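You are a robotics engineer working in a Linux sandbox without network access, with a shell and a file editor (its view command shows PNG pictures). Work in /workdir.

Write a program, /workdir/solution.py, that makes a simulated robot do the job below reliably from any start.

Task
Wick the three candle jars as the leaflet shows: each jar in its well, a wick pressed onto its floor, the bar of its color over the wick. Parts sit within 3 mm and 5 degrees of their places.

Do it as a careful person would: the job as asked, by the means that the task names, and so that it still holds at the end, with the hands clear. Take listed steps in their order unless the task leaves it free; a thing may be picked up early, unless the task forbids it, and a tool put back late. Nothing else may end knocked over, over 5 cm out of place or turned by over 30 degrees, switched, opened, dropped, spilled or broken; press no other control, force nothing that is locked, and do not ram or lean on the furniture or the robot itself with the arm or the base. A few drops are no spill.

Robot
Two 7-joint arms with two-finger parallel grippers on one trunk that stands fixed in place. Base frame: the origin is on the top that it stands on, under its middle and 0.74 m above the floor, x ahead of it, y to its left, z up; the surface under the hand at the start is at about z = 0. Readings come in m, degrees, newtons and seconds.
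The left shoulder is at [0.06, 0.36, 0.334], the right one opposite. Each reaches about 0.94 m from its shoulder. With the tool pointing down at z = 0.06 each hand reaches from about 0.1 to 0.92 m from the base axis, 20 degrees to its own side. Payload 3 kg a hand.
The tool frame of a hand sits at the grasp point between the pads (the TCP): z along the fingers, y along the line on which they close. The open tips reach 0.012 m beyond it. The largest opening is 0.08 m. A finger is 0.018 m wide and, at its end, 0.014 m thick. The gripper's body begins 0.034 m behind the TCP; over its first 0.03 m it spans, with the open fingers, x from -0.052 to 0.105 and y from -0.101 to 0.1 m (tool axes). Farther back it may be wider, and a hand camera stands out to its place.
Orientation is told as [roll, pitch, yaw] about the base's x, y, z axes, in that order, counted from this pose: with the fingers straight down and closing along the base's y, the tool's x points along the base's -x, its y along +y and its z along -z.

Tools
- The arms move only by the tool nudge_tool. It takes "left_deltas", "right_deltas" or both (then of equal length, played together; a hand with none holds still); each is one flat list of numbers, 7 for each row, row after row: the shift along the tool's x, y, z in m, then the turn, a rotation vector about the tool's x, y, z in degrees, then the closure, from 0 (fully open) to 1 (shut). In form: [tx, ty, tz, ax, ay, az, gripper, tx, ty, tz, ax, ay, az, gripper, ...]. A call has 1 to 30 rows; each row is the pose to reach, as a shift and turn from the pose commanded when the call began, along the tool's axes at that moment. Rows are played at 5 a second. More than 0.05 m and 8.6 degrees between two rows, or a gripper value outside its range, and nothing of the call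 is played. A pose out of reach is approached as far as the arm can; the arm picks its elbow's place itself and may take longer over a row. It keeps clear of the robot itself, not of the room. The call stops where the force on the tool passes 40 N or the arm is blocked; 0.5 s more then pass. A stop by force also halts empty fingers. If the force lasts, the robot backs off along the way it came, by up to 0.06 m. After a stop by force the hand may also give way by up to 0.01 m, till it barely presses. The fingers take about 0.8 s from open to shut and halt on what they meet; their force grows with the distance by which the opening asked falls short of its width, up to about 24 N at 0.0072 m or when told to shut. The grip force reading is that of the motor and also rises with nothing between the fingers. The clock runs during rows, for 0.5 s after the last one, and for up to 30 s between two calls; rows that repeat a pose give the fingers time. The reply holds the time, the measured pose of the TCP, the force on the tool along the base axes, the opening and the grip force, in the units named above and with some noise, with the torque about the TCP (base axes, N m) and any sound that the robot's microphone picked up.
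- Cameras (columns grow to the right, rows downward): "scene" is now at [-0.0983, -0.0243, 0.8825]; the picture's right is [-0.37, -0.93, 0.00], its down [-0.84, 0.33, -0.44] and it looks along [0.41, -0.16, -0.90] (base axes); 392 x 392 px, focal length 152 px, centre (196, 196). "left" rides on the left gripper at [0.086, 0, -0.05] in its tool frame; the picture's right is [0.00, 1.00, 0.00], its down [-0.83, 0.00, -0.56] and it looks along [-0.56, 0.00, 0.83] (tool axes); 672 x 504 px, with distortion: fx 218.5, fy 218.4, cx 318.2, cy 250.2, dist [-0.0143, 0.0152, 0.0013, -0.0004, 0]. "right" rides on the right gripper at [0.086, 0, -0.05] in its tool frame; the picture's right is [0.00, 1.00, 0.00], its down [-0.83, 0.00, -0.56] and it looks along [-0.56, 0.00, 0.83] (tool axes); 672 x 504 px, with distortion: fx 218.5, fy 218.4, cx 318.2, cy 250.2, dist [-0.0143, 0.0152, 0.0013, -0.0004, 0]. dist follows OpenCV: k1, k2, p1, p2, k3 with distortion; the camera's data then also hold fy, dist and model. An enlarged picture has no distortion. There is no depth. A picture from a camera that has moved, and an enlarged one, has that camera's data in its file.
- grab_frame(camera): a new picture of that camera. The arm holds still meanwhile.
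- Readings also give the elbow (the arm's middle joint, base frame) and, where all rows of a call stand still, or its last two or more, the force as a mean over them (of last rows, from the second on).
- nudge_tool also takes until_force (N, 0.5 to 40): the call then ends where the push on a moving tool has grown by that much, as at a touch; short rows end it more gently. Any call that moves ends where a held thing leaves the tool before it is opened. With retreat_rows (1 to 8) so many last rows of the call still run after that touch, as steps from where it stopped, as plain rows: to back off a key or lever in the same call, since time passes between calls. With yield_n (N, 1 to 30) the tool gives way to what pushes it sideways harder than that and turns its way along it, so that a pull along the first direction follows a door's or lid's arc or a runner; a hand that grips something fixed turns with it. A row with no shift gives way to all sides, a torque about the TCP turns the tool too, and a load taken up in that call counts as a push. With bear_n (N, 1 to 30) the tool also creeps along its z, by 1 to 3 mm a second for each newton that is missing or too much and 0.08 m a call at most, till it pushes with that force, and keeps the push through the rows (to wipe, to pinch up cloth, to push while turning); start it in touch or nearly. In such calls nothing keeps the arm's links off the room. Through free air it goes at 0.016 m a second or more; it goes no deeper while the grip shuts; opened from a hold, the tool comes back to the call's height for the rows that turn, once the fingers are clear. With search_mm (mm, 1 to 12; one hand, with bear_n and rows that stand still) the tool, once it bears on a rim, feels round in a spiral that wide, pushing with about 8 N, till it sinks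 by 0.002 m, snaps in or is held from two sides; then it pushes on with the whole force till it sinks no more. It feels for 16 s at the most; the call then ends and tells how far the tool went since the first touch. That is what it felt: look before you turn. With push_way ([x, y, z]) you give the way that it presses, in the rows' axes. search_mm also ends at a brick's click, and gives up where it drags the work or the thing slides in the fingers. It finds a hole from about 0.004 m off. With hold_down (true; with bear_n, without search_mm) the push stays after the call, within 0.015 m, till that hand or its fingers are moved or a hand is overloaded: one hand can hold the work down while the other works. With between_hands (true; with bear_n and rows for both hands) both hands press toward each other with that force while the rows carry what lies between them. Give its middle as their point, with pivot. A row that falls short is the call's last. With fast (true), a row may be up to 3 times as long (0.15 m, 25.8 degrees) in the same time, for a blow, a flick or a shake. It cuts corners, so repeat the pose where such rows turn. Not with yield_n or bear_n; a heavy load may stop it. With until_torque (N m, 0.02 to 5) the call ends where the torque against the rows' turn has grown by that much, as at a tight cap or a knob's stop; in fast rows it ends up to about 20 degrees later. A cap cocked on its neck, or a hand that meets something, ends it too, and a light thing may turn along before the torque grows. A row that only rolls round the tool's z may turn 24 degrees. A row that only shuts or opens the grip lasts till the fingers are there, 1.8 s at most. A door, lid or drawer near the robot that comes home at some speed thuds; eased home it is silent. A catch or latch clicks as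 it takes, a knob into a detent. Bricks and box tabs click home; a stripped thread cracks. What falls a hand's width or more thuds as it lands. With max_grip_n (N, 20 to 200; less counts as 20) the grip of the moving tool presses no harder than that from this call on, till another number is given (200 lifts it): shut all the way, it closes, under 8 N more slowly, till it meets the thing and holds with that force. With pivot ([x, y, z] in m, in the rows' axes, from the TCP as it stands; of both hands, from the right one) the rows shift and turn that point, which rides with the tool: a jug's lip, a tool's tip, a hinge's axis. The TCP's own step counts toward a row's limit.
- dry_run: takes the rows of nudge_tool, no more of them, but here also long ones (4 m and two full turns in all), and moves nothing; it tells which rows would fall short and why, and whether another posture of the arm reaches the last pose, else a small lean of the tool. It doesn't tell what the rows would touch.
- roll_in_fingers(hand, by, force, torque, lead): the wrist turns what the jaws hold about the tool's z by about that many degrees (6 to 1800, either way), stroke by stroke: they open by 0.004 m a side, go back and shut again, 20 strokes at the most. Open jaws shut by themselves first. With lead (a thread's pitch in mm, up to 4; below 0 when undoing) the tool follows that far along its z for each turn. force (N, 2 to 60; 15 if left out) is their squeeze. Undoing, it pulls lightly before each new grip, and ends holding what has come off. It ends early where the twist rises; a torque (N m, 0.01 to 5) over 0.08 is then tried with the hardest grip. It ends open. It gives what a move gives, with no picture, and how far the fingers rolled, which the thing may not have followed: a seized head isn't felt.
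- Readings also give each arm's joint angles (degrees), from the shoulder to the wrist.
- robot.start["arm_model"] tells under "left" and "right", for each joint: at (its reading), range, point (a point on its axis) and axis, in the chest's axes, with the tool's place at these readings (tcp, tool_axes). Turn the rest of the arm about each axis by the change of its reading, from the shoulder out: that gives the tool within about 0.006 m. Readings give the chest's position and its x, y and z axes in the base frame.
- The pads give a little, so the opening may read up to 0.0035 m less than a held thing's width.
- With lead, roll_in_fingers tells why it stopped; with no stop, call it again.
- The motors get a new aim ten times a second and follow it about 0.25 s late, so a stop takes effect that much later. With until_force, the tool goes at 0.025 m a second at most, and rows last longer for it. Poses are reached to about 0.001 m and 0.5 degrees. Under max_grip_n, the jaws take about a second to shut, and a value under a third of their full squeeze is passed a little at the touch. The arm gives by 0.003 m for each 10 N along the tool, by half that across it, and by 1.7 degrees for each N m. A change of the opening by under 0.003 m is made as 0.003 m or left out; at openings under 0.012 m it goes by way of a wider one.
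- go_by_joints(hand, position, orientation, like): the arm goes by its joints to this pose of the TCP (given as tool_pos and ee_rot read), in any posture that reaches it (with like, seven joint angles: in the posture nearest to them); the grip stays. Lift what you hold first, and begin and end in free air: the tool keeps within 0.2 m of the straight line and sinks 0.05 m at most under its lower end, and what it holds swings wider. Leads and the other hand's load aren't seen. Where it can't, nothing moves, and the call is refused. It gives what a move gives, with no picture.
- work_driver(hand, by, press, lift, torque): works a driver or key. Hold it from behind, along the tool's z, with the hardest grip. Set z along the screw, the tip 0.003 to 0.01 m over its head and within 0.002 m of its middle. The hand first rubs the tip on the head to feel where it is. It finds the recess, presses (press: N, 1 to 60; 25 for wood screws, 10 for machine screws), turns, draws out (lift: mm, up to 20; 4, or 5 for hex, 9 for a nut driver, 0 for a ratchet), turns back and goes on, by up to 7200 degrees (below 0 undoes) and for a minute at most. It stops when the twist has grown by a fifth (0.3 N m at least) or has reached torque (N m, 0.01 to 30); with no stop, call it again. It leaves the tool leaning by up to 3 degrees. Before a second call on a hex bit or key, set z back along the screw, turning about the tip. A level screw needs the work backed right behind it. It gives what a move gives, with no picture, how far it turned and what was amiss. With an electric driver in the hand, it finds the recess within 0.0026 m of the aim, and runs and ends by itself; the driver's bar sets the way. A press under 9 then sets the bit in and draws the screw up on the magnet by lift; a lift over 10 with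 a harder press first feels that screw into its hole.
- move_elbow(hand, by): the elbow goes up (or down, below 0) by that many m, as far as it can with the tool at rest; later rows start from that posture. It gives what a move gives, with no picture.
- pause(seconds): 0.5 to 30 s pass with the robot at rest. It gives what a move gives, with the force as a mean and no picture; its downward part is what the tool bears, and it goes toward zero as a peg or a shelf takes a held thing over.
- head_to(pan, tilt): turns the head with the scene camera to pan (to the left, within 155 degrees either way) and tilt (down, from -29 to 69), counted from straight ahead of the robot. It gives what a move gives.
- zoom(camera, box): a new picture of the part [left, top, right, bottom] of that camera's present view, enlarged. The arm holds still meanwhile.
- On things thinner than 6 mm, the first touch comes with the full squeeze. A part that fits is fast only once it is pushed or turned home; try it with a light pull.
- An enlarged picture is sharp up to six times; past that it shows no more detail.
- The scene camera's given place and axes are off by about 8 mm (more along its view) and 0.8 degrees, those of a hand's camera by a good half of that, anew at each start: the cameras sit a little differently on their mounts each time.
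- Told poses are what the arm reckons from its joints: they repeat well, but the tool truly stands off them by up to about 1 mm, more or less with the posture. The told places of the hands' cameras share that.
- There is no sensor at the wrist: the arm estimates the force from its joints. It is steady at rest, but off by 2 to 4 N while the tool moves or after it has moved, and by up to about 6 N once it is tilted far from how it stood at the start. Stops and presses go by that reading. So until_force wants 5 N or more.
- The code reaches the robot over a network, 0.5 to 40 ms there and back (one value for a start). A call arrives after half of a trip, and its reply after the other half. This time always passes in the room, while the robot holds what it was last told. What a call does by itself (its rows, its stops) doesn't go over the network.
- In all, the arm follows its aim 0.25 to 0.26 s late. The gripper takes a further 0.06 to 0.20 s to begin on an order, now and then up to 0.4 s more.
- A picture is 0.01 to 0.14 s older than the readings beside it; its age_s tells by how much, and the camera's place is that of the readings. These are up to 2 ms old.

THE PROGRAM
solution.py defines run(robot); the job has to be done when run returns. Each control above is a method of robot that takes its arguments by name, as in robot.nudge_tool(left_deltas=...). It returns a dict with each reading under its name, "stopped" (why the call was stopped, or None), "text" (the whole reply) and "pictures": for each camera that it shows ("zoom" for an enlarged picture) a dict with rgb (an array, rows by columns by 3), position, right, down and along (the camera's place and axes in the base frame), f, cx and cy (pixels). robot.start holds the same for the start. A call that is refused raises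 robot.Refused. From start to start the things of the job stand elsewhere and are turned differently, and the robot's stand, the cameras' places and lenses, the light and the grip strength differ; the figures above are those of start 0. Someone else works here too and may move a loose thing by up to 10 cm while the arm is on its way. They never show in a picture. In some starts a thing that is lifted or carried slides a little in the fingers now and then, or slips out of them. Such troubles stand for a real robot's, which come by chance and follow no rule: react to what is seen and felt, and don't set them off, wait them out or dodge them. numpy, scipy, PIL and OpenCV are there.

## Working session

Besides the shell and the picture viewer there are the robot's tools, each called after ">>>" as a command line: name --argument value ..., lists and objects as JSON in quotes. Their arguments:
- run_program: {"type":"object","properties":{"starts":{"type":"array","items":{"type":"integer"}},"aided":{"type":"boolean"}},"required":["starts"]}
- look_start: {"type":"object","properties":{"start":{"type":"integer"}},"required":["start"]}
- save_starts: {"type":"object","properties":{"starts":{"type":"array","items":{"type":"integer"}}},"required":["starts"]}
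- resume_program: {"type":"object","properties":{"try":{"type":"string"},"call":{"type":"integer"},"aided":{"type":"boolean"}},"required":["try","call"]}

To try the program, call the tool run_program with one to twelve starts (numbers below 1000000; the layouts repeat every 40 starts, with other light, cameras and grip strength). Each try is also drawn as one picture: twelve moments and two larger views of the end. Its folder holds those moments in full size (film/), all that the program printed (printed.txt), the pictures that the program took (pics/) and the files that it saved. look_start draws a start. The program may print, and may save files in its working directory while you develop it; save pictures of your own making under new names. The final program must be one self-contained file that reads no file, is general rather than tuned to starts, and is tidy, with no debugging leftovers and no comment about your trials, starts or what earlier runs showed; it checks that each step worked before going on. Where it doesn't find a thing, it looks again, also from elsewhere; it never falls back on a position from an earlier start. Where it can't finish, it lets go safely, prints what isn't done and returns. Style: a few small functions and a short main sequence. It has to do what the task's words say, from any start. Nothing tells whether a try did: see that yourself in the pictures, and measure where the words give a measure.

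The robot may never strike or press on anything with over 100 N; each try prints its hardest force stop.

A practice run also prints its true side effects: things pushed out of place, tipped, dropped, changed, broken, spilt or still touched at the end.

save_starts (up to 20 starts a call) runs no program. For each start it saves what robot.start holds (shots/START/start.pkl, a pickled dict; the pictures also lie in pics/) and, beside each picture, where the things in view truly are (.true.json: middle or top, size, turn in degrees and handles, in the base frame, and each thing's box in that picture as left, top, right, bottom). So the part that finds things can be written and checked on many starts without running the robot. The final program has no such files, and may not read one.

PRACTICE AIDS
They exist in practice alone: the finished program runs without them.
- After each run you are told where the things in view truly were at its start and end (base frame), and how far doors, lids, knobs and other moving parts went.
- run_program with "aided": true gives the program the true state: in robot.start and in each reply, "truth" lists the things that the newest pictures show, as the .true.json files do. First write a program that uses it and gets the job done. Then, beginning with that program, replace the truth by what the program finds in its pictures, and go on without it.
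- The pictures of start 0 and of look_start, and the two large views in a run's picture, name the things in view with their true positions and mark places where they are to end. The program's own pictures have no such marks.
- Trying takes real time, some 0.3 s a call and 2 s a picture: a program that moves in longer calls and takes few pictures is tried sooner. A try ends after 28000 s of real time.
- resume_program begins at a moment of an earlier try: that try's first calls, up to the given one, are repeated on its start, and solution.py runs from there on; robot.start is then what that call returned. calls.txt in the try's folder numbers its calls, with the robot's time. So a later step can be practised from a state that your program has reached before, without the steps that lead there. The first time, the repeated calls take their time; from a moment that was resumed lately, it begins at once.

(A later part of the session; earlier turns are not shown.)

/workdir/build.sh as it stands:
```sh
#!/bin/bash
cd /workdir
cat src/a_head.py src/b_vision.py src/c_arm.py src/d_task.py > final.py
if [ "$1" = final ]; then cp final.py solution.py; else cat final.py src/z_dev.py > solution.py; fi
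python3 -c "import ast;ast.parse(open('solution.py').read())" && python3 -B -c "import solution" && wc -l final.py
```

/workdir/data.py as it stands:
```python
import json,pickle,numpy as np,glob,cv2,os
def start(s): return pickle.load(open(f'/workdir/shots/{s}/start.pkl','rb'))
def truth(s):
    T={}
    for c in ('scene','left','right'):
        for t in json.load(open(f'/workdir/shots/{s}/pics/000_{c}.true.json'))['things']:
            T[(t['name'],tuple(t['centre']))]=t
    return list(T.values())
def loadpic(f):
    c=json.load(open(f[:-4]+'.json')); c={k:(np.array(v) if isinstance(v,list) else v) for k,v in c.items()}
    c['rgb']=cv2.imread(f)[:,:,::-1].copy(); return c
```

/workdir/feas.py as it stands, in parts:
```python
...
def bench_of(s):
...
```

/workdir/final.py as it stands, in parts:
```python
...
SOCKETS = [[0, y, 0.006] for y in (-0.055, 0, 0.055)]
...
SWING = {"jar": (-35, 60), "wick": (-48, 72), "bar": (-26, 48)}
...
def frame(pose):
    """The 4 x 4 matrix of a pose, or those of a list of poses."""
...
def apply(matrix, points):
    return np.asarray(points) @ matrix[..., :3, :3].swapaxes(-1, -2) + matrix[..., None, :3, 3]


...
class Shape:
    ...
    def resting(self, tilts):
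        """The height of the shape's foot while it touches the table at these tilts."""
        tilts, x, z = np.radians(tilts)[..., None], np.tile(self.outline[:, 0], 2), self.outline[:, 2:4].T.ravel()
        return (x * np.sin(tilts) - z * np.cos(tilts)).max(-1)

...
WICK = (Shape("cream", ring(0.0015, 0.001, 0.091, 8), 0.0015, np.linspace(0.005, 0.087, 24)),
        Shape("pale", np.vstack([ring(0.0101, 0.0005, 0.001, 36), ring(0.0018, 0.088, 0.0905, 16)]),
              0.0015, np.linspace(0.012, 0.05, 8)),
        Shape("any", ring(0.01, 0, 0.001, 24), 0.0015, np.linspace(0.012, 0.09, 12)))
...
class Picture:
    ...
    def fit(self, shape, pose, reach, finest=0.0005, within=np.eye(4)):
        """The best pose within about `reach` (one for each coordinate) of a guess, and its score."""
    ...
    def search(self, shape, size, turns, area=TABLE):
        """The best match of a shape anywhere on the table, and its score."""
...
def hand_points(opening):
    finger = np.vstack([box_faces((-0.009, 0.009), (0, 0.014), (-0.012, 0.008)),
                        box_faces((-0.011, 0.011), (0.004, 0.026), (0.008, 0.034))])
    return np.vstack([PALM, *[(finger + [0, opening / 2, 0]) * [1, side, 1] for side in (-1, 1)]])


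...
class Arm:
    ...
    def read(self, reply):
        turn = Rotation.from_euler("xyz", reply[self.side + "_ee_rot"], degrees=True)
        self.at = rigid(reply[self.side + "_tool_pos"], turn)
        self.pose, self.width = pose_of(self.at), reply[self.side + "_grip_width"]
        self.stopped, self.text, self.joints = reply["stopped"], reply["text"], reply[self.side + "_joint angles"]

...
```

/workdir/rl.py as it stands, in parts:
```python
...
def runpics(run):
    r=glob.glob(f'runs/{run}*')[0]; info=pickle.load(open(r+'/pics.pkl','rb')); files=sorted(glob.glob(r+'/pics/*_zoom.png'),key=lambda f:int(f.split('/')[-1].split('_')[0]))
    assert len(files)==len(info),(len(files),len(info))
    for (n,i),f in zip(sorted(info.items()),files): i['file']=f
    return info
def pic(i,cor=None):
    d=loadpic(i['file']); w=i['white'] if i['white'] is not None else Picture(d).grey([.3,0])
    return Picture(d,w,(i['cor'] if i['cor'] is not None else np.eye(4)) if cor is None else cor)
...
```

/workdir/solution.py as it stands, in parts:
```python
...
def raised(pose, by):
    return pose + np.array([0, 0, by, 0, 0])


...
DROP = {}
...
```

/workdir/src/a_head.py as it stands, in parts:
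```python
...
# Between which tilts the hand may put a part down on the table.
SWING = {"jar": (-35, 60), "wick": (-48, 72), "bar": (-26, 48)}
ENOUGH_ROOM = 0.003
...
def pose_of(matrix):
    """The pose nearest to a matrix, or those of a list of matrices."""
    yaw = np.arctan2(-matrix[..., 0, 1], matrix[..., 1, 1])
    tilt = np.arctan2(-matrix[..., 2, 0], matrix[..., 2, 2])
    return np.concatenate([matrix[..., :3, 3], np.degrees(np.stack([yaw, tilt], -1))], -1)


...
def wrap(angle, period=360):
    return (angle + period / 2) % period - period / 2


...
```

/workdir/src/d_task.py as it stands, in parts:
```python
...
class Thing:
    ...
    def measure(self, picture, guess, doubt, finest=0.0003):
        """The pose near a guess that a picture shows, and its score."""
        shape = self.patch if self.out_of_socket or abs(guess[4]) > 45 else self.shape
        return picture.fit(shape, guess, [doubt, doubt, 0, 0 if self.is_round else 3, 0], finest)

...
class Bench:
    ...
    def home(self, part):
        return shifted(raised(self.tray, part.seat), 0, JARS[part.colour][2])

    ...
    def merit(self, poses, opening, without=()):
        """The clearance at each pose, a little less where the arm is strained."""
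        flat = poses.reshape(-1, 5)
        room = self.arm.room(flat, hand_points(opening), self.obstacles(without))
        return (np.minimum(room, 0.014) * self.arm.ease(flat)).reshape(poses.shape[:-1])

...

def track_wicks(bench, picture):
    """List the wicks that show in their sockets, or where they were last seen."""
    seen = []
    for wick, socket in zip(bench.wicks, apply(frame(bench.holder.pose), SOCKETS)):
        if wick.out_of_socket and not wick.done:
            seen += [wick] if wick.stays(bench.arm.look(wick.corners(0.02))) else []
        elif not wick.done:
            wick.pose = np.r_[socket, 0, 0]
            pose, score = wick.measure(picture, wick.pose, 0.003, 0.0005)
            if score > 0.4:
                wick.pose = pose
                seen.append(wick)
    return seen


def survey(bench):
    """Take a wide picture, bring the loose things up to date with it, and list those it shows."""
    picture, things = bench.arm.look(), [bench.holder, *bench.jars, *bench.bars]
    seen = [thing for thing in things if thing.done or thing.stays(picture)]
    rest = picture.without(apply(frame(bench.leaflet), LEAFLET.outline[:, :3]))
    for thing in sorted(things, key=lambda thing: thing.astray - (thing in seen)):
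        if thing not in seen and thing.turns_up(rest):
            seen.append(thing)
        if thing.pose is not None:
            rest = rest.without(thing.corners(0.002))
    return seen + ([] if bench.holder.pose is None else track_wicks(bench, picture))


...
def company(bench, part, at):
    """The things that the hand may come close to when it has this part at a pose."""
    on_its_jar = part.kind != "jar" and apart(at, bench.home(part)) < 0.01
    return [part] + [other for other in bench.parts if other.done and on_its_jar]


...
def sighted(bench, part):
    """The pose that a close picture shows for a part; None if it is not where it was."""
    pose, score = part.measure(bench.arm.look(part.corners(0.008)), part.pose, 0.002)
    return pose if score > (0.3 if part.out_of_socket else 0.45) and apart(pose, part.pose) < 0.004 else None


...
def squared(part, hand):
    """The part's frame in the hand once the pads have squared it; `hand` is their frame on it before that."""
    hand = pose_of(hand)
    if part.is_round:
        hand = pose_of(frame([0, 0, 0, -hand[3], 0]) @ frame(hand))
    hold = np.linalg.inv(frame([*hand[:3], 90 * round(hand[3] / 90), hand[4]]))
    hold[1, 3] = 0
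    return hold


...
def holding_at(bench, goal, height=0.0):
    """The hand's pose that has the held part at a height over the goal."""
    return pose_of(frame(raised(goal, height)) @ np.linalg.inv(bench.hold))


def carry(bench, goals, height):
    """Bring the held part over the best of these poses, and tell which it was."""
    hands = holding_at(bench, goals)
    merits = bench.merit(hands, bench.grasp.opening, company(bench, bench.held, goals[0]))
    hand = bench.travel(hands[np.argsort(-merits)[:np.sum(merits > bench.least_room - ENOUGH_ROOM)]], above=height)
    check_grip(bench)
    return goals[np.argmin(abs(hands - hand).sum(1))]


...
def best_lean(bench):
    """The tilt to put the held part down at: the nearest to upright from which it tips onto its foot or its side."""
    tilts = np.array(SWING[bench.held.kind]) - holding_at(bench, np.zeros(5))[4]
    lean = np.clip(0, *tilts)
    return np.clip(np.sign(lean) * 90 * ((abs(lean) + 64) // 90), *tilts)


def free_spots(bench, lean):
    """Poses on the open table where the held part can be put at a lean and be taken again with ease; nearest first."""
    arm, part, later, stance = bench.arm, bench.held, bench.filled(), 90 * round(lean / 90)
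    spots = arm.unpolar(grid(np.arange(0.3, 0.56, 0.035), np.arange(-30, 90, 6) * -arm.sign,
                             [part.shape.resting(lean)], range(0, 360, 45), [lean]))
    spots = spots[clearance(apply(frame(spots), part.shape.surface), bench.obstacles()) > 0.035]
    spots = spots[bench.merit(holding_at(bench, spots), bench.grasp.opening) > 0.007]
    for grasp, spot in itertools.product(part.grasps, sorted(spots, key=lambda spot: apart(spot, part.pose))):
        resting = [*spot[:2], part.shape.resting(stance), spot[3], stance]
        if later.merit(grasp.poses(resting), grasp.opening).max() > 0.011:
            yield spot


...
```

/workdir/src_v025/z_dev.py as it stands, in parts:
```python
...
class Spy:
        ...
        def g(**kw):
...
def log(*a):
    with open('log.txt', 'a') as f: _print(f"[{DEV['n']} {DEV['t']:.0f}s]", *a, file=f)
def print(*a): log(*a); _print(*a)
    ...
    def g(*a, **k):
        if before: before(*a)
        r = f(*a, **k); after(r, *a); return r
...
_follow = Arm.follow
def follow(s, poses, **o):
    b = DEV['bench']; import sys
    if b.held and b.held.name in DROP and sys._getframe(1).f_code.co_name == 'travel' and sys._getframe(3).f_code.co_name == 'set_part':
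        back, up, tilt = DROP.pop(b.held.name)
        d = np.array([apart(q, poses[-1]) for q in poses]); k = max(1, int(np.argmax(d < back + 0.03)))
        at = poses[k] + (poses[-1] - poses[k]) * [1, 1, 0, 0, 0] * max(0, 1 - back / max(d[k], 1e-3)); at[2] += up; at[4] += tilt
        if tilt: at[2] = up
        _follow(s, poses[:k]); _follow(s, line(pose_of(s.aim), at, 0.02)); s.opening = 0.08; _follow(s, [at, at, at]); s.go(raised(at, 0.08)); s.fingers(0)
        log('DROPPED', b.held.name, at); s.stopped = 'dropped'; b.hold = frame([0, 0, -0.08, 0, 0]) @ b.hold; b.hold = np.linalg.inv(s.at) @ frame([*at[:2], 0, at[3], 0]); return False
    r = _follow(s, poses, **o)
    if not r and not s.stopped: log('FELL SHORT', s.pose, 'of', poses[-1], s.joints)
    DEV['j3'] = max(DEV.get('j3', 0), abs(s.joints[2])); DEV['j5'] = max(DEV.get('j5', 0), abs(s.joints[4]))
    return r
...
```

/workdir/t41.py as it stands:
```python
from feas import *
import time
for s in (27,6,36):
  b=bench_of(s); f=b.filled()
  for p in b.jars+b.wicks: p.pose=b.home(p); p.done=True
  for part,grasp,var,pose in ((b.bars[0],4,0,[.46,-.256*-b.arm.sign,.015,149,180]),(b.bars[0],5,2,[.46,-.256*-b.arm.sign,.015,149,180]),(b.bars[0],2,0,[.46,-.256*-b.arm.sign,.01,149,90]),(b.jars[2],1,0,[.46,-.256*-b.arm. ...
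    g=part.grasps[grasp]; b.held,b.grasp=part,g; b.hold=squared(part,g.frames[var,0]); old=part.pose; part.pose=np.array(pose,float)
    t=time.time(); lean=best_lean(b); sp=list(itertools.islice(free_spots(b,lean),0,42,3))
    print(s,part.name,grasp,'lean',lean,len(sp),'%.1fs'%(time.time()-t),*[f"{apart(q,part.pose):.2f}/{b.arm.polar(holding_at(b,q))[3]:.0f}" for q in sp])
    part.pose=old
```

View /workdir/v.png

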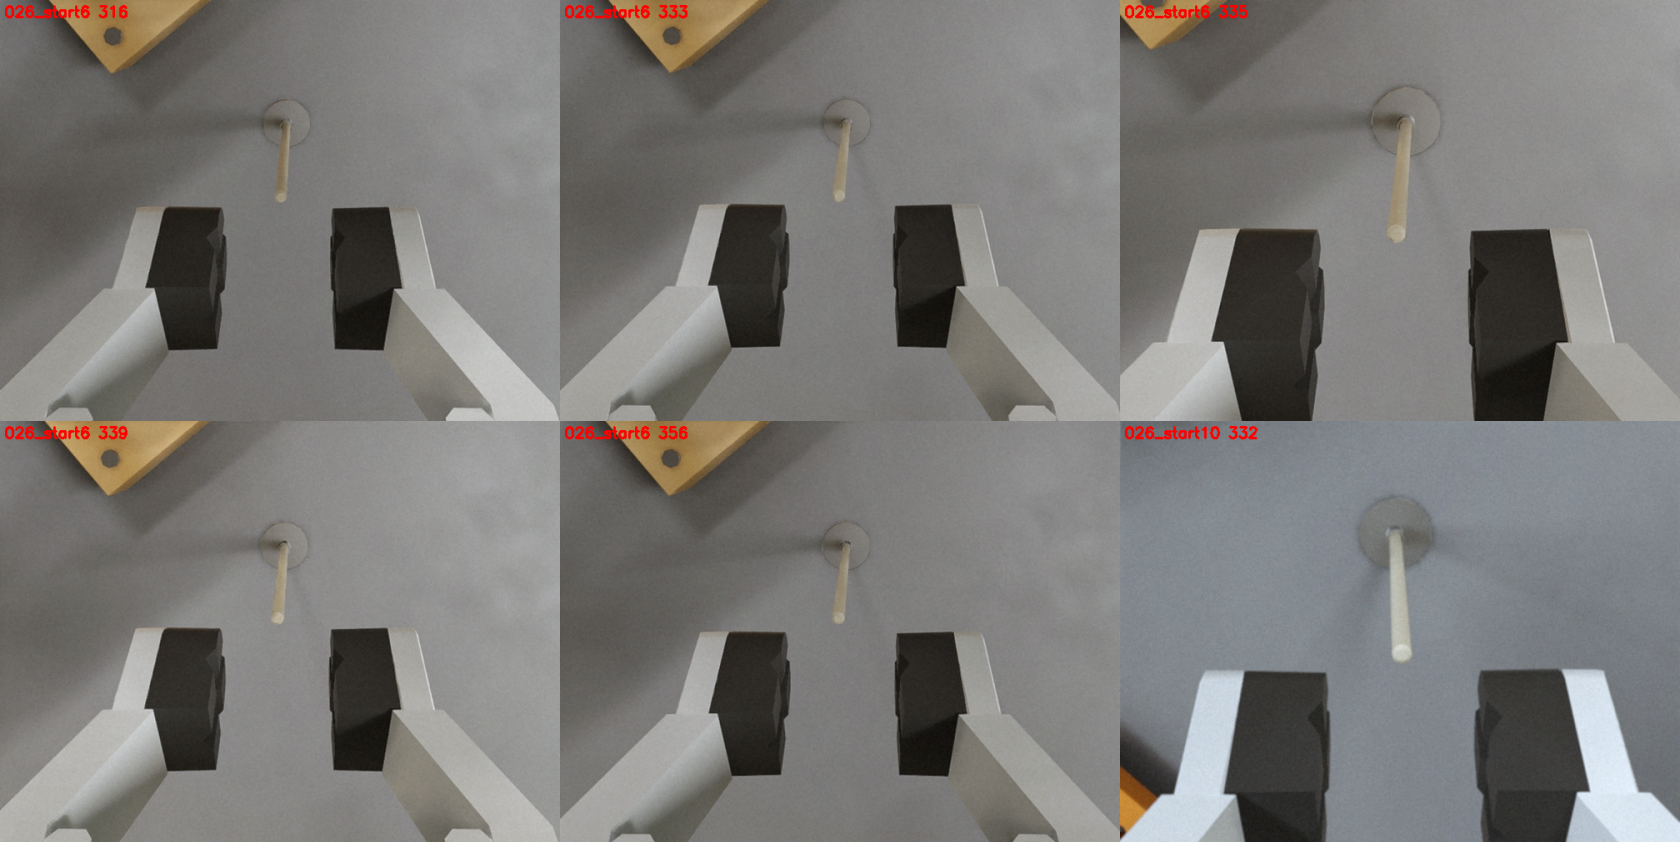

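```bash
cd /workdir; cat > t45.py <<'E'
from rl import *
import re,sys
rng=np.random.default_rng(0)
for run in sorted(glob.glob('runs/02[56]_start*')):
    r=run[5:]; I=runpics(r+'/'*0) if False else None
    info=pickle.load(open(run+'/pics.pkl','rb')); files=sorted(glob.glob(run+'/pics/*_zoom.png'),key=lambda f:int(f.split('/')[-1].split('_')[0]))
    for (n,i),f in zip(sorted(info.items()),files): i['file']=f
    pose={}
    for l in open(run+'/log.txt'):
        m=re.match(r'\[(\d+) \d+s\] examined True (\w+ wick) \[([^\]]*)\]',l)
        if m: pose[m[2]]=np.array(m[3].split(),float); continue
        m=re.match(r'\[(\d+) \d+s\] (sighted|NOT SIGHTED) (\w+ wick)',l)
        if m and m[3] in pose:
            k=int(m[1]); p=pic(info[k]); g=pose[m[3]]; out=[]
            for sh in WICK:
                q,s=p.fit(sh,g,[.002,.002,0,0,0],.0003); out.append(f"{s:.2f} {np.round((q-g)[:2]*1000,1)}")
            # off-place score
            off=[max(p.fit(sh,g+d,[.002,.002,0,0,0],.0003)[1] for d in ([.02,0,0,0,0],[0,.02,0,0,0],[-.02,0,0,0,0],[0,-.02,0,0,0])) for sh in WICK]
            print(r,k,m[2][:3],'tilt %.0f z %.3f'%(g[4],g[2]),' | '.join(out),'off',np.round(off,2))
E
python3 t45.py; python3 t41.py
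```

```text
025_start10 140 sig tilt -0 z 0.049 0.50 [0.4 0.9] | 0.41 [1.1 0.9] | 0.78 [-3.7 -0.7] off [0.   0.33 0.67]
025_start10 142 sig tilt -0 z 0.049 0.49 [3.3 1.8] | 0.51 [-4.9 -1.2] | 0.80 [-5.5 -1.4] off [0.01 0.34 0.85]
025_start10 241 sig tilt 95 z 0.011 0.70 [2.2 1.1] | 0.41 [3.1 1.6] | 0.70 [-1.2 -0.5] off [0.   0.28 0.58]
025_start10 243 sig tilt 95 z 0.011 0.69 [-2.2 -0.7] | 0.53 [2.2 1.3] | 0.64 [-0.3  0.1] off [0.01 0.15 0.66]
025_start10 269 sig tilt 95 z 0.011 0.73 [-1.7  0. ] | 0.30 [1.6 0.9] | 0.72 [-1.4  0. ] off [0.   0.12 0.5 ]
025_start10 271 sig tilt 95 z 0.011 0.75 [-1.5  0.1] | 0.39 [1.8 1. ] | 0.71 [-0.9  0.2] off [0.01 0.19 0.63]
025_start10 322 sig tilt 0 z 0.048 0.62 [-0.5  1.4] | 0.52 [-3.7  1.6] | 0.80 [-4.1  1.6] off [0.62 0.38 0.79]
025_start10 324 sig tilt 0 z 0.048 0.61 [0.1 1.2] | 0.44 [-4.7  1.5] | 0.80 [-4.9  1.4] off [0.61 0.29 0.86]
025_start10 344 sig tilt 0 z 0.032 0.61 [2.9 0.4] | 0.69 [-0.1 -2.6] | 0.88 [-1.6 -4.1] off [0.   0.34 0.7 ]
025_start10 346 sig tilt 0 z 0.032 0.61 [2.9 0.3] | 0.69 [-0.4 -3. ] | 0.90 [-0.8 -3.4] off [0.   0.33 0.73]
025_start10 367 sig tilt 95 z 0.010 0.73 [-2.6 -0.9] | 0.29 [ 1.5 -0.2] | 0.73 [-2.6 -0.9] off [0.55 0.34 0.55]
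025_start10 369 sig tilt 95 z 0.010 0.70 [-2.7 -1.3] | 0.42 [ 0.4 -0.9] | 0.71 [-2.1 -1.4] off [0.54 0.55 0.65]
025_start10 399 sig tilt -96 z 0.010 0.73 [ 0.  -0.4] | 0.22 [ 0.3 -0.3] | 0.72 [ 0.1 -0.4] off [0.   0.1  0.52]
025_start10 401 sig tilt -96 z 0.010 0.75 [-0.2 -0.1] | 0.38 [-0.5 -0.4] | 0.78 [ 0.2 -0.1] off [0.   0.26 0.62]
025_start10 431 sig tilt 96 z 0.010 0.71 [-0.4 -0.1] | 0.30 [4.8 0.7] | 0.73 [-0.1 -0.3] off [0.6  0.33 0.39]
025_start10 433 sig tilt 96 z 0.010 0.65 [-0.8 -0.3] | 0.38 [-0.9 -0.3] | 0.77 [-0.8 -0.4] off [0.57 0.23 0.62]
025_start10 463 sig tilt -96 z 0.010 0.75 [-0.7 -0.3] | 0.24 [ 0.3 -0.1] | 0.71 [-0.4 -0.3] off [0.   0.12 0.58]
025_start10 465 sig tilt -96 z 0.010 0.74 [-0.5  0. ] | 0.37 [2.5 0.8] | 0.77 [-0.1  0. ] off [0.   0.25 0.62]
025_start10 495 sig tilt -96 z 0.010 0.76 [-0.6 -0.1] | 0.34 [9.1 1.6] | 0.74 [-0.1 -0.2] off [0.62 0.1  0.53]
025_start10 497 sig tilt -96 z 0.010 0.76 [-0.8 -0.1] | 0.37 [-0.1 -0.1] | 0.74 [-0.9 -0.4] off [0.66 0.35 0.54]
025_start10 557 sig tilt -96 z 0.010 0.76 [-0.5 -0.1] | 0.36 [7.9 2.6] | 0.71 [ 0.1 -0.1] off [0.01 0.1  0.61]
025_start10 559 sig tilt -96 z 0.010 0.73 [-0.4 -0.1] | 0.39 [-0.2 -0.1] | 0.76 [ 0.  -0.1] off [0.   0.23 0.62]
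025_start10 589 sig tilt 95 z 0.010 0.75 [-1.6 -0.4] | 0.29 [3.1 0.3] | 0.74 [-1.6 -0.6] off [0.61 0.09 0.54]
025_start10 591 sig tilt 95 z 0.010 0.72 [-4.8 -1.2] | 0.38 [ 1.6 -0.1] | 0.76 [-1.1 -0.6] off [0.61 0.22 0.62]
025_start10 621 sig tilt 96 z 0.010 0.75 [-0.6  0. ] | 0.17 [-0.3 -0.2] | 0.74 [-0.2 -0.1] off [0.61 0.09 0.4 ]
025_start10 623 sig tilt 96 z 0.010 0.75 [-0.4 -0.3] | 0.37 [2.7 0.1] | 0.78 [-1.  -0.6] off [0.63 0.21 0.62]
025_start10 683 sig tilt -95 z 0.010 0.73 [-1.7 -0.7] | 0.31 [ 0.9 -0.1] | 0.74 [-0.9 -0.7] off [0.01 0.1  0.52]
025_start10 685 sig tilt -95 z 0.010 0.73 [-1.6 -0.7] | 0.39 [-1.2 -0.9] | 0.78 [-1.  -0.8] off [0.   0.24 0.63]
025_start3 149 sig tilt -0 z 0.031 0.57 [1.6 0.6] | 0.64 [-1.2 -0.6] | 0.89 [-3.  -1.4] off [0.03 0.29 0.73]
025_start3 151 sig tilt -0 z 0.031 0.60 [3.4 1.8] | 0.69 [-1.6 -0.6] | 0.90 [-4.5 -1.8] off [0.03 0.39 0.68]
025_start3 200 sig tilt -95 z 0.010 0.62 [-0.4  0.7] | 0.42 [6.4 3.3] | 0.72 [-0.3  0.1] off [0.02 0.14 0.55]
025_start3 202 sig tilt -95 z 0.010 0.80 [-1.5 -0.4] | 0.45 [-0.2  0.1] | 0.78 [-0.3 -0.1] off [0.07 0.25 0.61]
025_start3 251 sig tilt 95 z 0.010 0.65 [0.6 0. ] | 0.49 [1.1 0.6] | 0.77 [1.2 0.3] off [0.04 0.14 0.44]
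025_start3 253 sig tilt 95 z 0.010 0.34 [1.8 1.8] | 0.53 [1.7 0.8] | 0.76 [1.6 0.6] off [0.07 0.11 0.57]
025_start3 372 sig tilt 94 z 0.010 0.53 [0.1 0.2] | 0.39 [0.8 0.4] | 0.71 [0.9 0.6] off [0.04 0.06 0.47]
025_start3 374 NOT tilt 94 z 0.010 0.28 [1.5 1.6] | 0.42 [1.2 0.6] | 0.73 [1.1 0.3] off [0.01 0.09 0.48]
025_start3 448 sig tilt -95 z 0.010 0.62 [-0.1 -2.8] | 0.31 [1.4 2.4] | 0.68 [-0.1 -1.9] off [0.05 0.04 0.52]
025_start3 450 sig tilt -95 z 0.010 0.57 [1.4 2.8] | 0.28 [2.6 6.3] | 0.84 [-0.4 -2.2] off [0.09 0.31 0.57]
025_start3 501 sig tilt 95 z 0.010 0.76 [-0.9  1.6] | 0.30 [ 7.1 -2.8] | 0.77 [-0.6  1.6] off [0.01 0.1  0.43]
025_start3 503 sig tilt 95 z 0.010 0.76 [-1.7  2.1] | 0.28 [ 7.6 -3.1] | 0.86 [-2.2  2.6] off [0.06 0.29 0.49]
025_start3 556 sig tilt 95 z 0.010 0.79 [-1.1  1.3] | 0.30 [ 6.9 -2.3] | 0.76 [-0.6  1.1] off [0.04 0.11 0.54]
025_start3 558 sig tilt 95 z 0.010 0.76 [-0.2  1. ] | 0.29 [ 9. -3.] | 0.85 [-1.8  1.8] off [0.05 0.23 0.5 ]
025_start3 631 sig tilt 95 z 0.010 0.75 [-1.9  1.3] | 0.30 [ 4.4 -0.9] | 0.75 [-1.3  0.9] off [0.06 0.09 0.52]
025_start3 633 sig tilt 95 z 0.010 0.74 [-2.1  1.2] | 0.29 [ 8.9 -2.2] | 0.83 [-2.9  1.5] off [0.02 0.24 0.56]
025_start3 661 sig tilt -95 z 0.010 0.71 [-1.9  1.6] | 0.29 [ 6.2 -2.4] | 0.78 [-0.9  0.9] off [0.02 0.11 0.4 ]
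025_start3 663 sig tilt -95 z 0.010 0.77 [-1.6  1.5] | 0.29 [11.  -4.5] | 0.88 [-0.9  1.1] off [0.03 0.25 0.47]
025_start3 688 sig tilt 94 z 0.010 0.70 [ 2.2 -1.6] | 0.28 [ 1. -1.] | 0.76 [ 1.2 -1.1] off [0.03 0.1  0.43]
025_start3 690 sig tilt 94 z 0.010 0.64 [ 2.6 -2.2] | 0.32 [ 4.1 -2.8] | 0.81 [ 1.7 -1.6] off [0.08 0.13 0.44]
025_start3 723 sig tilt -96 z 0.010 0.56 [0.8 0.6] | 0.22 [ 0.  -1.2] | 0.75 [-0.1 -1.2] off [0.07 0.11 0.25]
025_start3 725 sig tilt -96 z 0.010 0.82 [ 0.9 -0.2] | 0.35 [-1.1 -2.7] | 0.78 [ 0.4 -0.4] off [0.01 0.12 0.28]
025_start3 750 sig tilt 94 z 0.010 0.51 [2.1 0.7] | 0.34 [1.1 0.2] | 0.70 [ 1.1 -0.1] off [0.1  0.11 0.3 ]
025_start3 752 sig tilt 94 z 0.010 0.31 [1.9 1.2] | 0.23 [1.5 0.6] | 0.72 [1.6 0.5] off [0.04 0.13 0.46]
025_start6 158 sig tilt 0 z 0.033 0.69 [ 1.9 -1.1] | 0.63 [-1.5  0.4] | 0.89 [-1.6  0.4] off [0.04 0.34 0.65]
025_start6 160 sig tilt 0 z 0.033 0.69 [ 2.3 -1.1] | 0.65 [-1.8  0.7] | 0.87 [-2.2  0.9] off [0.02 0.4  0.67]
025_start6 213 sig tilt -95 z 0.010 0.74 [-0.7  1. ] | 0.35 [ 3.3 -1.1] | 0.71 [-0.6  0.8] off [0.02 0.17 0.56]
025_start6 215 sig tilt -95 z 0.010 0.80 [-1.6  1.1] | 0.49 [-0.1  0.5] | 0.64 [0.1 0.4] off [0.05 0.24 0.48]
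025_start6 240 sig tilt -96 z 0.010 0.71 [0.3 1.9] | 0.36 [ 0.8 -0.7] | 0.76 [ 0.8 -0.6] off [0.56 0.27 0.44]
025_start6 242 sig tilt -96 z 0.010 0.31 [ 0.4 -0.2] | 0.41 [ 0.7 -1.4] | 0.75 [ 0.6 -1.1] off [0.31 0.31 0.45]
025_start6 296 sig tilt 95 z 0.010 0.62 [0.3 1.4] | 0.27 [0.7 0.8] | 0.69 [0.7 1.1] off [0.02 0.12 0.53]
025_start6 298 sig tilt 95 z 0.010 0.70 [ 1.1 -0.1] | 0.22 [0.6 1.5] | 0.69 [1.  0.2] off [0.05 0.18 0.51]
025_start6 324 sig tilt -95 z 0.010 0.75 [ 0.2 -0.3] | 0.31 [6.5 9.2] | 0.89 [0.6 0.2] off [0.03 0.18 0.89]
025_start6 326 sig tilt -95 z 0.010 0.84 [0.4 0.4] | 0.28 [ 7.7 11.2] | 0.92 [0.5 0.3] off [0.07 0.18 0.53]
025_start6 350 sig tilt -95 z 0.010 0.66 [-1.   0.1] | 0.45 [10.5  1.3] | 0.92 [0.  0.1] off [0.59 0.34 0.6 ]
025_start6 352 sig tilt -95 z 0.010 0.40 [-0.7  0.4] | 0.52 [7.9 1.1] | 0.61 [0.1 0.2] off [0.32 0.52 0.47]
025_start6 374 sig tilt -95 z 0.010 0.77 [ 0.1 -0.9] | 0.27 [3.  4.9] | 0.88 [ 0.4 -0.5] off [0.02 0.18 0.69]
025_start6 376 sig tilt -95 z 0.010 0.81 [-0.2 -0.8] | 0.32 [10.  19.8] | 0.93 [ 0.1 -0.6] off [0.07 0.27 0.54]
025_start6 400 sig tilt -95 z 0.010 0.68 [-0.3  0.1] | 0.28 [5.7 1. ] | 0.81 [ 0.3 -0.1] off [0.57 0.34 0.61]
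025_start6 402 sig tilt -95 z 0.010 0.62 [0.5 0. ] | 0.17 [6.9 1.1] | 0.85 [-0.4 -0.4] off [0.55 0.31 0.86]
025_start6 427 sig tilt -95 z 0.010 0.73 [-0.5  0.3] | 0.29 [4.7 1. ] | 0.81 [-0.9  0.2] off [0.56 0.35 0.55]
025_start6 429 sig tilt -95 z 0.010 0.61 [0.4 0.5] | 0.28 [11.2  1.8] | 0.86 [-1.3  0.1] off [0.51 0.5  0.81]
025_start6 453 sig tilt -95 z 0.010 0.74 [-0.4  0.2] | 0.30 [9.3 2.4] | 0.80 [-0.1  0.2] off [0.09 0.14 0.55]
025_start6 455 sig tilt -95 z 0.010 0.66 [0.1 0.4] | 0.28 [12.  3.] | 0.86 [-0.   0.2] off [0.04 0.18 0.86]
025_start6 479 sig tilt -95 z 0.010 0.71 [-0.3  0.1] | 0.24 [4.  0.9] | 0.81 [-2.1 -0.1] off [0.58 0.34 0.57]
025_start6 481 sig tilt -95 z 0.010 0.62 [0.5 0.4] | 0.11 [5.2 1.1] | 0.86 [-0.6  0.1] off [0.59 0.53 0.63]
025_start6 505 sig tilt 95 z 0.010 0.66 [0.3 0.2] | 0.26 [5.4 1.8] | 0.85 [ 0.1 -0.1] off [0.11 0.17 0.58]
025_start6 507 sig tilt 95 z 0.010 0.52 [0.8 0.2] | 0.20 [6.3 2. ] | 0.87 [-0.6 -0.4] off [0.06 0.16 0.48]
026_start10 149 sig tilt 0 z 0.020 0.38 [-0.1  2.2] | 0.83 [-0.2  2.2] | 0.95 [-0.2  2.2] off [0.   0.32 0.7 ]
026_start10 151 sig tilt 0 z 0.020 0.42 [-0.6  1.9] | 0.86 [-0.4  1.9] | 0.95 [-0.4  1.9] off [0.01 0.31 0.75]
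026_start10 228 sig tilt -96 z 0.010 0.74 [-0.5 -0.3] | 0.39 [8.8 2.5] | 0.77 [ 0.1 -0.3] off [0.   0.21 0.53]
026_start10 230 sig tilt -96 z 0.010 0.51 [0. 0.] | 0.22 [8.6 2.6] | 0.79 [-2.9 -1. ] off [0.02 0.17 0.64]
026_start10 254 sig tilt -96 z 0.010 0.79 [-1.3 -0.5] | 0.24 [2.9 0.8] | 0.78 [-1.1 -0.6] off [0.   0.18 0.42]
026_start10 256 sig tilt -96 z 0.010 0.60 [-1.4 -0.4] | 0.45 [13.6  4.3] | 0.82 [-1.6 -0.6] off [0.03 0.18 0.76]
026_start10 281 sig tilt -95 z 0.011 0.76 [0.  0.6] | 0.29 [1.  2.5] | 0.67 [-0.1  0.5] off [0.   0.12 0.44]
026_start10 283 sig tilt -95 z 0.011 0.38 [-1.  -1.7] | 0.38 [1.9 3.7] | 0.70 [-0.1  0.2] off [0.02 0.12 0.29]
026_start10 332 sig tilt -0 z 0.000 0.74 [0.6 0. ] | 0.27 [ 0.1 -0.2] | 0.61 [ 0.4 -0.2] off [0.04 0.1  0.34]
026_start10 334 sig tilt -0 z 0.000 0.76 [1.  0.1] | 0.20 [ 0.1 -0.3] | 0.67 [-0.1 -0.3] off [0.03 0.16 0.31]
026_start3 143 sig tilt 0 z 0.024 0.44 [-1.7  0. ] | 0.79 [-1.7 -0.1] | 0.94 [-1.6  0. ] off [0.49 0.21 0.72]
026_start3 145 NOT tilt 0 z 0.024 0.46 [1.3 0.5] | 0.64 [-1.3 -0.1] | 0.96 [-2.1 -0.3] off [0.01 0.44 0.6 ]
026_start3 162 sig tilt 0 z 0.024 0.55 [2.3 1.3] | 0.80 [-1.6 -1.4] | 0.96 [-1.3 -1.2] off [0.05 0.35 0.73]
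026_start3 164 sig tilt 0 z 0.024 0.60 [2.6 1.7] | 0.78 [-0.9 -1. ] | 0.93 [-1.8 -1.6] off [0.04 0.39 0.7 ]
026_start6 157 sig tilt -27 z 0.023 0.70 [-0.1  0.2] | 0.78 [-0.4 -0.8] | 0.94 [ 0.  -0.6] off [0.01 0.19 0.63]
026_start6 159 sig tilt -27 z 0.023 0.69 [-0.5  0.6] | 0.83 [-0.3 -0.6] | 0.95 [-0.1 -0.6] off [0.01 0.18 0.61]
026_start6 214 sig tilt -95 z 0.010 0.74 [-1.2  0.9] | 0.38 [ 8.3 -3.9] | 0.70 [-0.8  0.5] off [0.05 0.15 0.3 ]
026_start6 216 NOT tilt -95 z 0.010 0.74 [-1.7  0.4] | 0.48 [-1.6  0.6] | 0.63 [-4.4  1.9] off [0.02 0.16 0.51]
026_start6 239 sig tilt -95 z 0.010 0.71 [-1.8  1.2] | 0.36 [ 7.  -3.3] | 0.72 [-0.8  0.5] off [0.04 0.17 0.6 ]
026_start6 241 sig tilt -95 z 0.010 0.67 [-1.6  0.9] | 0.37 [-1.7  1.1] | 0.46 [-2.8  1.6] off [0.01 0.2  0.59]
026_start6 291 sig tilt -95 z 0.010 0.58 [1.  6.3] | 0.31 [ 0.  -5.2] | 0.76 [1.1 3.4] off [0.55 0.31 0.56]
026_start6 293 sig tilt -95 z 0.010 0.70 [1.  1.3] | 0.38 [ -1.  -17.5] | 0.84 [1.2 2.9] off [0.67 0.38 0.74]
026_start6 335 NOT tilt -0 z 0.000 0.34 [0.5 0.2] | 0.03 [0.5 2. ] | 0.52 [-0.2 -0.2] off [0.34 0.11 0.52]
026_start6 403 NOT tilt 0 z 0.000 0.16 [ 0.4 -0.6] | 0.03 [0.1 1.4] | 0.52 [-0.4 -0.2] off [0.26 0.1  0.52]
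026_start6 691 NOT tilt -0 z 0.000 0.24 [-0.3  1.2] | -0.04 [ 1.1 -0.2] | 0.52 [-0.5 -0.4] off [0.25 0.11 0.52]
026_start6 731 NOT tilt -0 z 0.000 0.18 [ 0.2 -0.4] | 0.01 [0.  0.7] | 0.52 [-0.6 -0.3] off [0.24 0.11 0.52]
026_start6 748 NOT tilt -0 z 0.000 0.16 [ 0.  -0.7] | 0.00 [-1.2  1.4] | 0.52 [-0.7 -0.5] off [0.24 0.11 0.52]
026_start6 754 NOT tilt -0 z 0.000 0.18 [ 0.1 -0.6] | -0.06 [ 0.8 -0.2] | 0.52 [-0.5 -0.4] off [0.24 0.11 0.52]
27 orange bar 4 lean 107.0 14 2.7s 0.26/-90 0.29/-45 0.30/0 0.31/0 0.32/0 0.34/45 0.38/0 0.19/90 0.23/90 0.23/45 0.26/90 0.26/90 0.27/-45 0.27/90
27 orange bar 5 lean 180.0 14 3.5s 0.19/44 0.22/-89 0.23/-89 0.26/-89 0.26/-44 0.26/-45 0.27/-89 0.29/0 0.29/-44 0.29/-89 0.30/-89 0.30/180 0.31/0 0.31/-89
27 orange bar 2 lean 17.000000000000007 14 1.3s 0.02/-91 0.09/45 0.15/-91 0.19/-91 0.22/135 0.23/-45 0.23/135 0.26/180 0.26/45 0.26/180 0.26/180 0.27/45 0.27/180 0.28/91
27 blue jar 1 lean 17.0 14 6.7s 0.03/88 0.03/-88 0.07/-88 0.11/-88 0.11/180 0.15/133 0.15/-43 0.19/180 0.23/-87 0.23/180 0.23/43 0.23/180 0.26/43 0.26/180
27 blue jar 0 lean 0.0 14 7.9s 0.02/45 0.03/45 0.03/180 0.07/0 0.07/135 0.07/-45 0.08/90 0.08/-45 0.11/90 0.11/-90 0.15/45 0.15/180 0.19/0 0.19/135
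27 blue wick 1 lean 1.4210854715202004e-14 14 4.8s 0.02/-91 0.07/91 0.11/91 0.13/136 0.16/136 0.19/91 0.22/136 0.23/91 0.24/136 0.26/180 0.26/180 0.26/180 0.27/136 0.28/91
6 orange bar 4 lean 107.0 14 3.3s 0.07/90 0.15/-90 0.19/90 0.19/90 0.20/-45 0.22/90 0.23/-45 0.23/-90 0.24/-45 0.25/90 0.26/-45 0.26/0 0.27/90 0.28/45
6 orange bar 5 lean 180.0 14 5.3s 0.02/45 0.10/45 0.11/-89 0.13/0 0.15/0 0.15/-45 0.15/0 0.15/-89 0.17/45 0.18/0 0.19/44 0.19/89 0.19/90 0.20/45
6 orange bar 2 lean 17.000000000000007 14 1.3s 0.02/91 0.03/-135 0.06/-180 0.07/-91 0.07/-91 0.09/-90 0.11/91 0.11/-180 0.11/-45 0.11/-135 0.13/-180 0.15/-135 0.15/-91 0.15/91
6 blue jar 1 lean 17.0 14 6.4s 0.02/-133 0.03/-133 0.03/-133 0.04/-133 0.07/-180 0.07/88 0.07/-88 0.08/-87 0.11/88 0.11/-88 0.11/-133 0.11/87 0.11/-87 0.13/-133
6 blue jar 0 lean 0.0 14 6.0s 0.02/45 0.03/45 0.03/-135 0.03/0 0.03/-180 0.03/-45 0.07/90 0.07/-90 0.07/45 0.07/-135 0.08/0 0.08/-180 0.08/-45 0.11/90
6 blue wick 1 lean 1.4210854715202004e-14 14 5.5s 0.02/91 0.03/91 0.03/91 0.05/-136 0.06/-91 0.07/-136 0.07/-136 0.08/-136 0.10/-180 0.11/91 0.11/-180 0.11/91 0.13/-136 0.13/-91
36 orange bar 4 lean 107.0 13 5.8s 0.13/-90 0.09/90 0.13/-90 0.15/90 0.18/45 0.23/-45 0.29/90 0.30/-90 0.31/-45 0.34/-45 0.45/45 0.47/90 0.52/45
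36 orange bar 5 lean 180.0 14 4.3s 0.07/-45 0.13/0 0.13/-45 0.15/-45 0.19/90 0.29/0 0.33/0 0.37/45 0.39/45 0.40/-44 0.43/0 0.45/0 0.51/-89 0.03/45
36 orange bar 2 lean 17.000000000000007 14 1.7s 0.07/135 0.09/90 0.13/180 0.15/90 0.15/135 0.18/45 0.23/135 0.29/91 0.29/-46 0.30/-45 0.33/136 0.33/180 0.34/-45 0.37/135
36 blue jar 1 lean 17.0 14 8.0s 0.03/-88 0.09/88 0.09/-88 0.13/88 0.13/-88 0.15/134 0.15/-44 0.15/43 0.17/88 0.17/-88 0.18/134 0.18/-44 0.19/87 0.19/-43
36 blue jar 0 lean 0.0 14 8.2s 0.03/0 0.03/135 0.03/-45 0.07/90 0.07/-45 0.09/90 0.09/-90 0.13/45 0.13/180 0.15/0 0.15/135 0.15/-45 0.15/180 0.15/45
36 blue wick 1 lean 1.4210854715202004e-14 14 6.5s 0.03/136 0.06/91 0.07/-91 0.11/136 0.13/136 0.13/-91 0.15/-91 0.17/136 0.19/-91 0.23/136 0.26/91 0.29/91 0.29/91 0.29/136
```

```bash
cd /workdir; python3 - <<'E'
p='src/d_task.py'; s=open(p).read()
s=s.replace('''        shape = self.patch if self.out_of_socket or abs(guess[4]) > 45 else self.shape
''','''        shape = self.tumbled if self.out_of_socket else self.patch if abs(guess[4]) > 45 else self.shape
''')
a=s.index('def track_wicks'); b=s.index('def survey')
s=s[:a]+'''def track_wicks(bench, picture):
    """List the wicks that show in their sockets, and those that have been found elsewhere."""
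    seen = [wick for wick in bench.wicks if wick.out_of_socket]
    for wick, socket in zip(bench.wicks, apply(frame(bench.holder.pose), SOCKETS)):
        if not wick.done and not wick.out_of_socket:
            wick.pose = np.r_[socket, 0, 0]
            pose, score = wick.measure(picture, wick.pose, 0.003, 0.0005)
            if score > 0.4:
                wick.pose = pose
                seen.append(wick)
    return seen


'''+s[b:]
s=s.replace('''    return pose if score > (0.3 if part.out_of_socket else 0.45) and apart''','''    return pose if score > 0.45 and apart''')
open(p,'w').write(s)
E
./build.sh; grep "^\[426\|^\[391" runs/026_start10/log.txt | cut -c1-250; cat > t46.py <<'E'
from feas import *
import final,re
b=bench_of(10)
for p in b.jars+b.wicks: p.pose=b.home(p); p.done=True
l=[l for l in open('runs/026_start10/log.txt') if l.startswith('[426')][0]
hold=np.array(re.search(r'hold \[([^\]]*)\]',l)[1].split(),float)
part=b.bars[0]; b.held,b.grasp,b.hold=part,part.grasps[4],frame(hold); part.pose=np.array([0.4572,-0.2797,0.0474,-167.7291,177.3014])
for lo in (-26,-24,-22,-20):
    final.SWING['bar']=(lo,48); lean=best_lean(b); sp=list(itertools.islice(free_spots(b,lean),0,42,3)); print(lo,lean,len(sp), holding_at(b,sp[0]) if sp else '')
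E
python3 t46.py
```

```text
1217 final.py
[391 477s] taken orange bar [   0.35     -0.2281    0.046  -114.9572  177.1688] score 0.86 e[-0.2  0.6 30.5]y0.0 TILT 180 w 0.0577 hold [  -0.0023    0.       -0.0048  180.     -147.9312]
[426 521s] taken orange bar [   0.4572   -0.2797    0.0474 -167.7291  177.3014] score 0.86 e[106.8 -50.8  31.9]y-52.7 TILT 180 w 0.0577 hold [  -0.002     0.       -0.0063 -180.     -132.8982]
-26 106.8982 0 
-24 106.8982 0 
-22 106.8982 0 
-20 106.8982 0 
```

```bash
cd /workdir; head -5 feas.py; sed -i "s/final.SWING/SWING/" t46.py; cat >> t46.py <<'E'
for lo in (-26,-22):
  SWING['bar']=(lo,48); lean=best_lean(b); h=holding_at(b,np.array([.4,-.3,part.shape.resting(lean),0,lean])); print(h, apply(frame(h),hand_points(.07))[:,2].min())
E
python3 t46.py
```

```text
from data import *
import sys,time
exec(open('final.py').read())
np.set_printoptions(precision=3,suppress=True,linewidth=200)
trays=pickle.load(open('trays.pkl','rb'))
-26 106.8982 0 
-24 108.8982 0 
-22 110.8982 0 
-20 112.8982 0 
[   0.396   -0.3      0.009 -180.     120.204] -0.17834475071571493
[   0.395   -0.3      0.01  -180.     116.204] -0.16100363305187423
```

```bash
cd /workdir; python3 - <<'E'
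p='src/d_task.py'; s=open(p).read()
s=s.replace('''    hand = pose_of(hand)
    if part.is_round:
        hand = pose_of(frame([0, 0, 0, -hand[3], 0]) @ frame(hand))
''','''    turn = pose_of(hand)[3]
    hand = pose_of(frame([0, 0, 0, -turn if part.is_round else wrap(turn, 180) - turn, 0]) @ hand)
''')
open(p,'w').write(s)
p='src/a_head.py'; s=open(p).read()
s=s.replace('"bar": (-26, 48)','"bar": (-24, 48)')
open(p,'w').write(s)
p='src/z_dev.py'; s=open(p).read()
s=s.replace("s.opening = 0.08; _follow(s, [at, at, at]);","s.opening = 0.08; at = pose_of(s.aim); _follow(s, [at, at, at]);")
open(p,'w').write(s)
E
./build.sh; cat > t47.py <<'E'
from feas import *
b=bench_of(10)
for part in (b.jars[0],b.wicks[0],b.bars[0]):
  for k,g in enumerate(part.grasps):
    out=set()
    for F in g.frames.reshape(-1,4,4):
        b.held,b.grasp,b.hold=part,g,squared(part,F); lean=best_lean(b); h=holding_at(b,np.array([0,0,part.shape.resting(lean),0,lean]))
        out.add((round(pose_of(F)[4]),round(lean),round(h[4]),round(apply(frame(h),hand_points(g.opening))[:,2].min()*1000)))
    print(part.kind,k,sorted(out))
E
python3 t47.py
```

```text
1216 final.py
jar 0 [(21, 0, 21, 33), (30, 0, 30, 33), (39, 0, 39, 33), (48, 0, 48, 33)]
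jar 1 [(-52, 17, -35, 23), (-42, 7, -35, 20), (-20, 0, -20, 33), (0, 0, 0, 36), (67, -7, 60, 23), (77, -17, 60, 26)]
jar 2 [(-75, 90, 15, 12), (-60, 25, -35, 23), (90, -90, 0, 14)]
jar 3 [(105, -90, 15, 12), (120, -90, 30, 11), (135, -90, 45, 11)]
wick 0 [(30, 0, 30, 67), (39, 0, 39, 67), (48, 0, 48, 67)]
wick 1 [(-48, 0, -48, 10), (-39, 0, -39, 26), (62, 0, 62, 36), (72, 0, 72, 26)]
wick 2 [(-95, 90, -5, 5), (-60, 12, -48, 12), (82, -10, 72, 28), (95, -23, 72, 28), (110, -90, 20, 3), (125, -90, 35, 2)]
bar 0 [(30, 0, 30, 3), (39, 0, 39, 3), (48, 0, 48, 3)]
bar 1 [(-15, 0, -15, 4), (0, 0, 0, 6), (15, 0, 15, 4), (30, 0, 30, 3), (39, 0, 39, 3), (48, 0, 48, 3)]
bar 2 [(-43, 19, -24, 4), (66, -18, 48, 4)]
bar 3 [(-90, 90, 0, 9), (-75, 90, 15, 7), (-60, 90, 30, 5)]
bar 4 [(-133, 109, -24, 6), (156, -108, 48, 3)]
bar 5 [(-180, 180, 0, 6), (-165, 180, 15, 4), (-148, 180, 32, 3)]
bar 6 [(-15, 0, -15, 4), (0, 0, 0, 6), (15, 0, 15, 4), (30, 0, 30, 3), (39, 0, 39, 3), (48, 0, 48, 3)]
bar 7 [(-15, 0, -15, 4), (0, 0, 0, 6), (15, 0, 15, 4), (30, 0, 30, 3), (39, 0, 39, 3), (48, 0, 48, 3)]
```

```bash
cd /workdir; python3 - <<'E'
p='src/d_task.py'; s=open(p).read()
s=s.replace('''    merits = bench.merit(hands, bench.grasp.opening, company(bench, bench.held, goals[0]))''','''    merits = bench.merit(raised(hands, 0.002), bench.grasp.opening, company(bench, bench.held, goals[0]))''')
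s=s.replace('''bench.merit(holding_at(bench, spots), bench.grasp.opening) > 0.007''','''bench.merit(holding_at(bench, spots, 0.002), bench.grasp.opening) > 0.007''')
open(p,'w').write(s)
E
./build.sh; cat >> solution.py <<'E'
DROP.update({'green jar': (0.13,0.09,-55), 'blue wick': (0.0,0.0,0), 'orange bar': (0.13,0.07,-58)})
E
```

```text
1216 final.py
```

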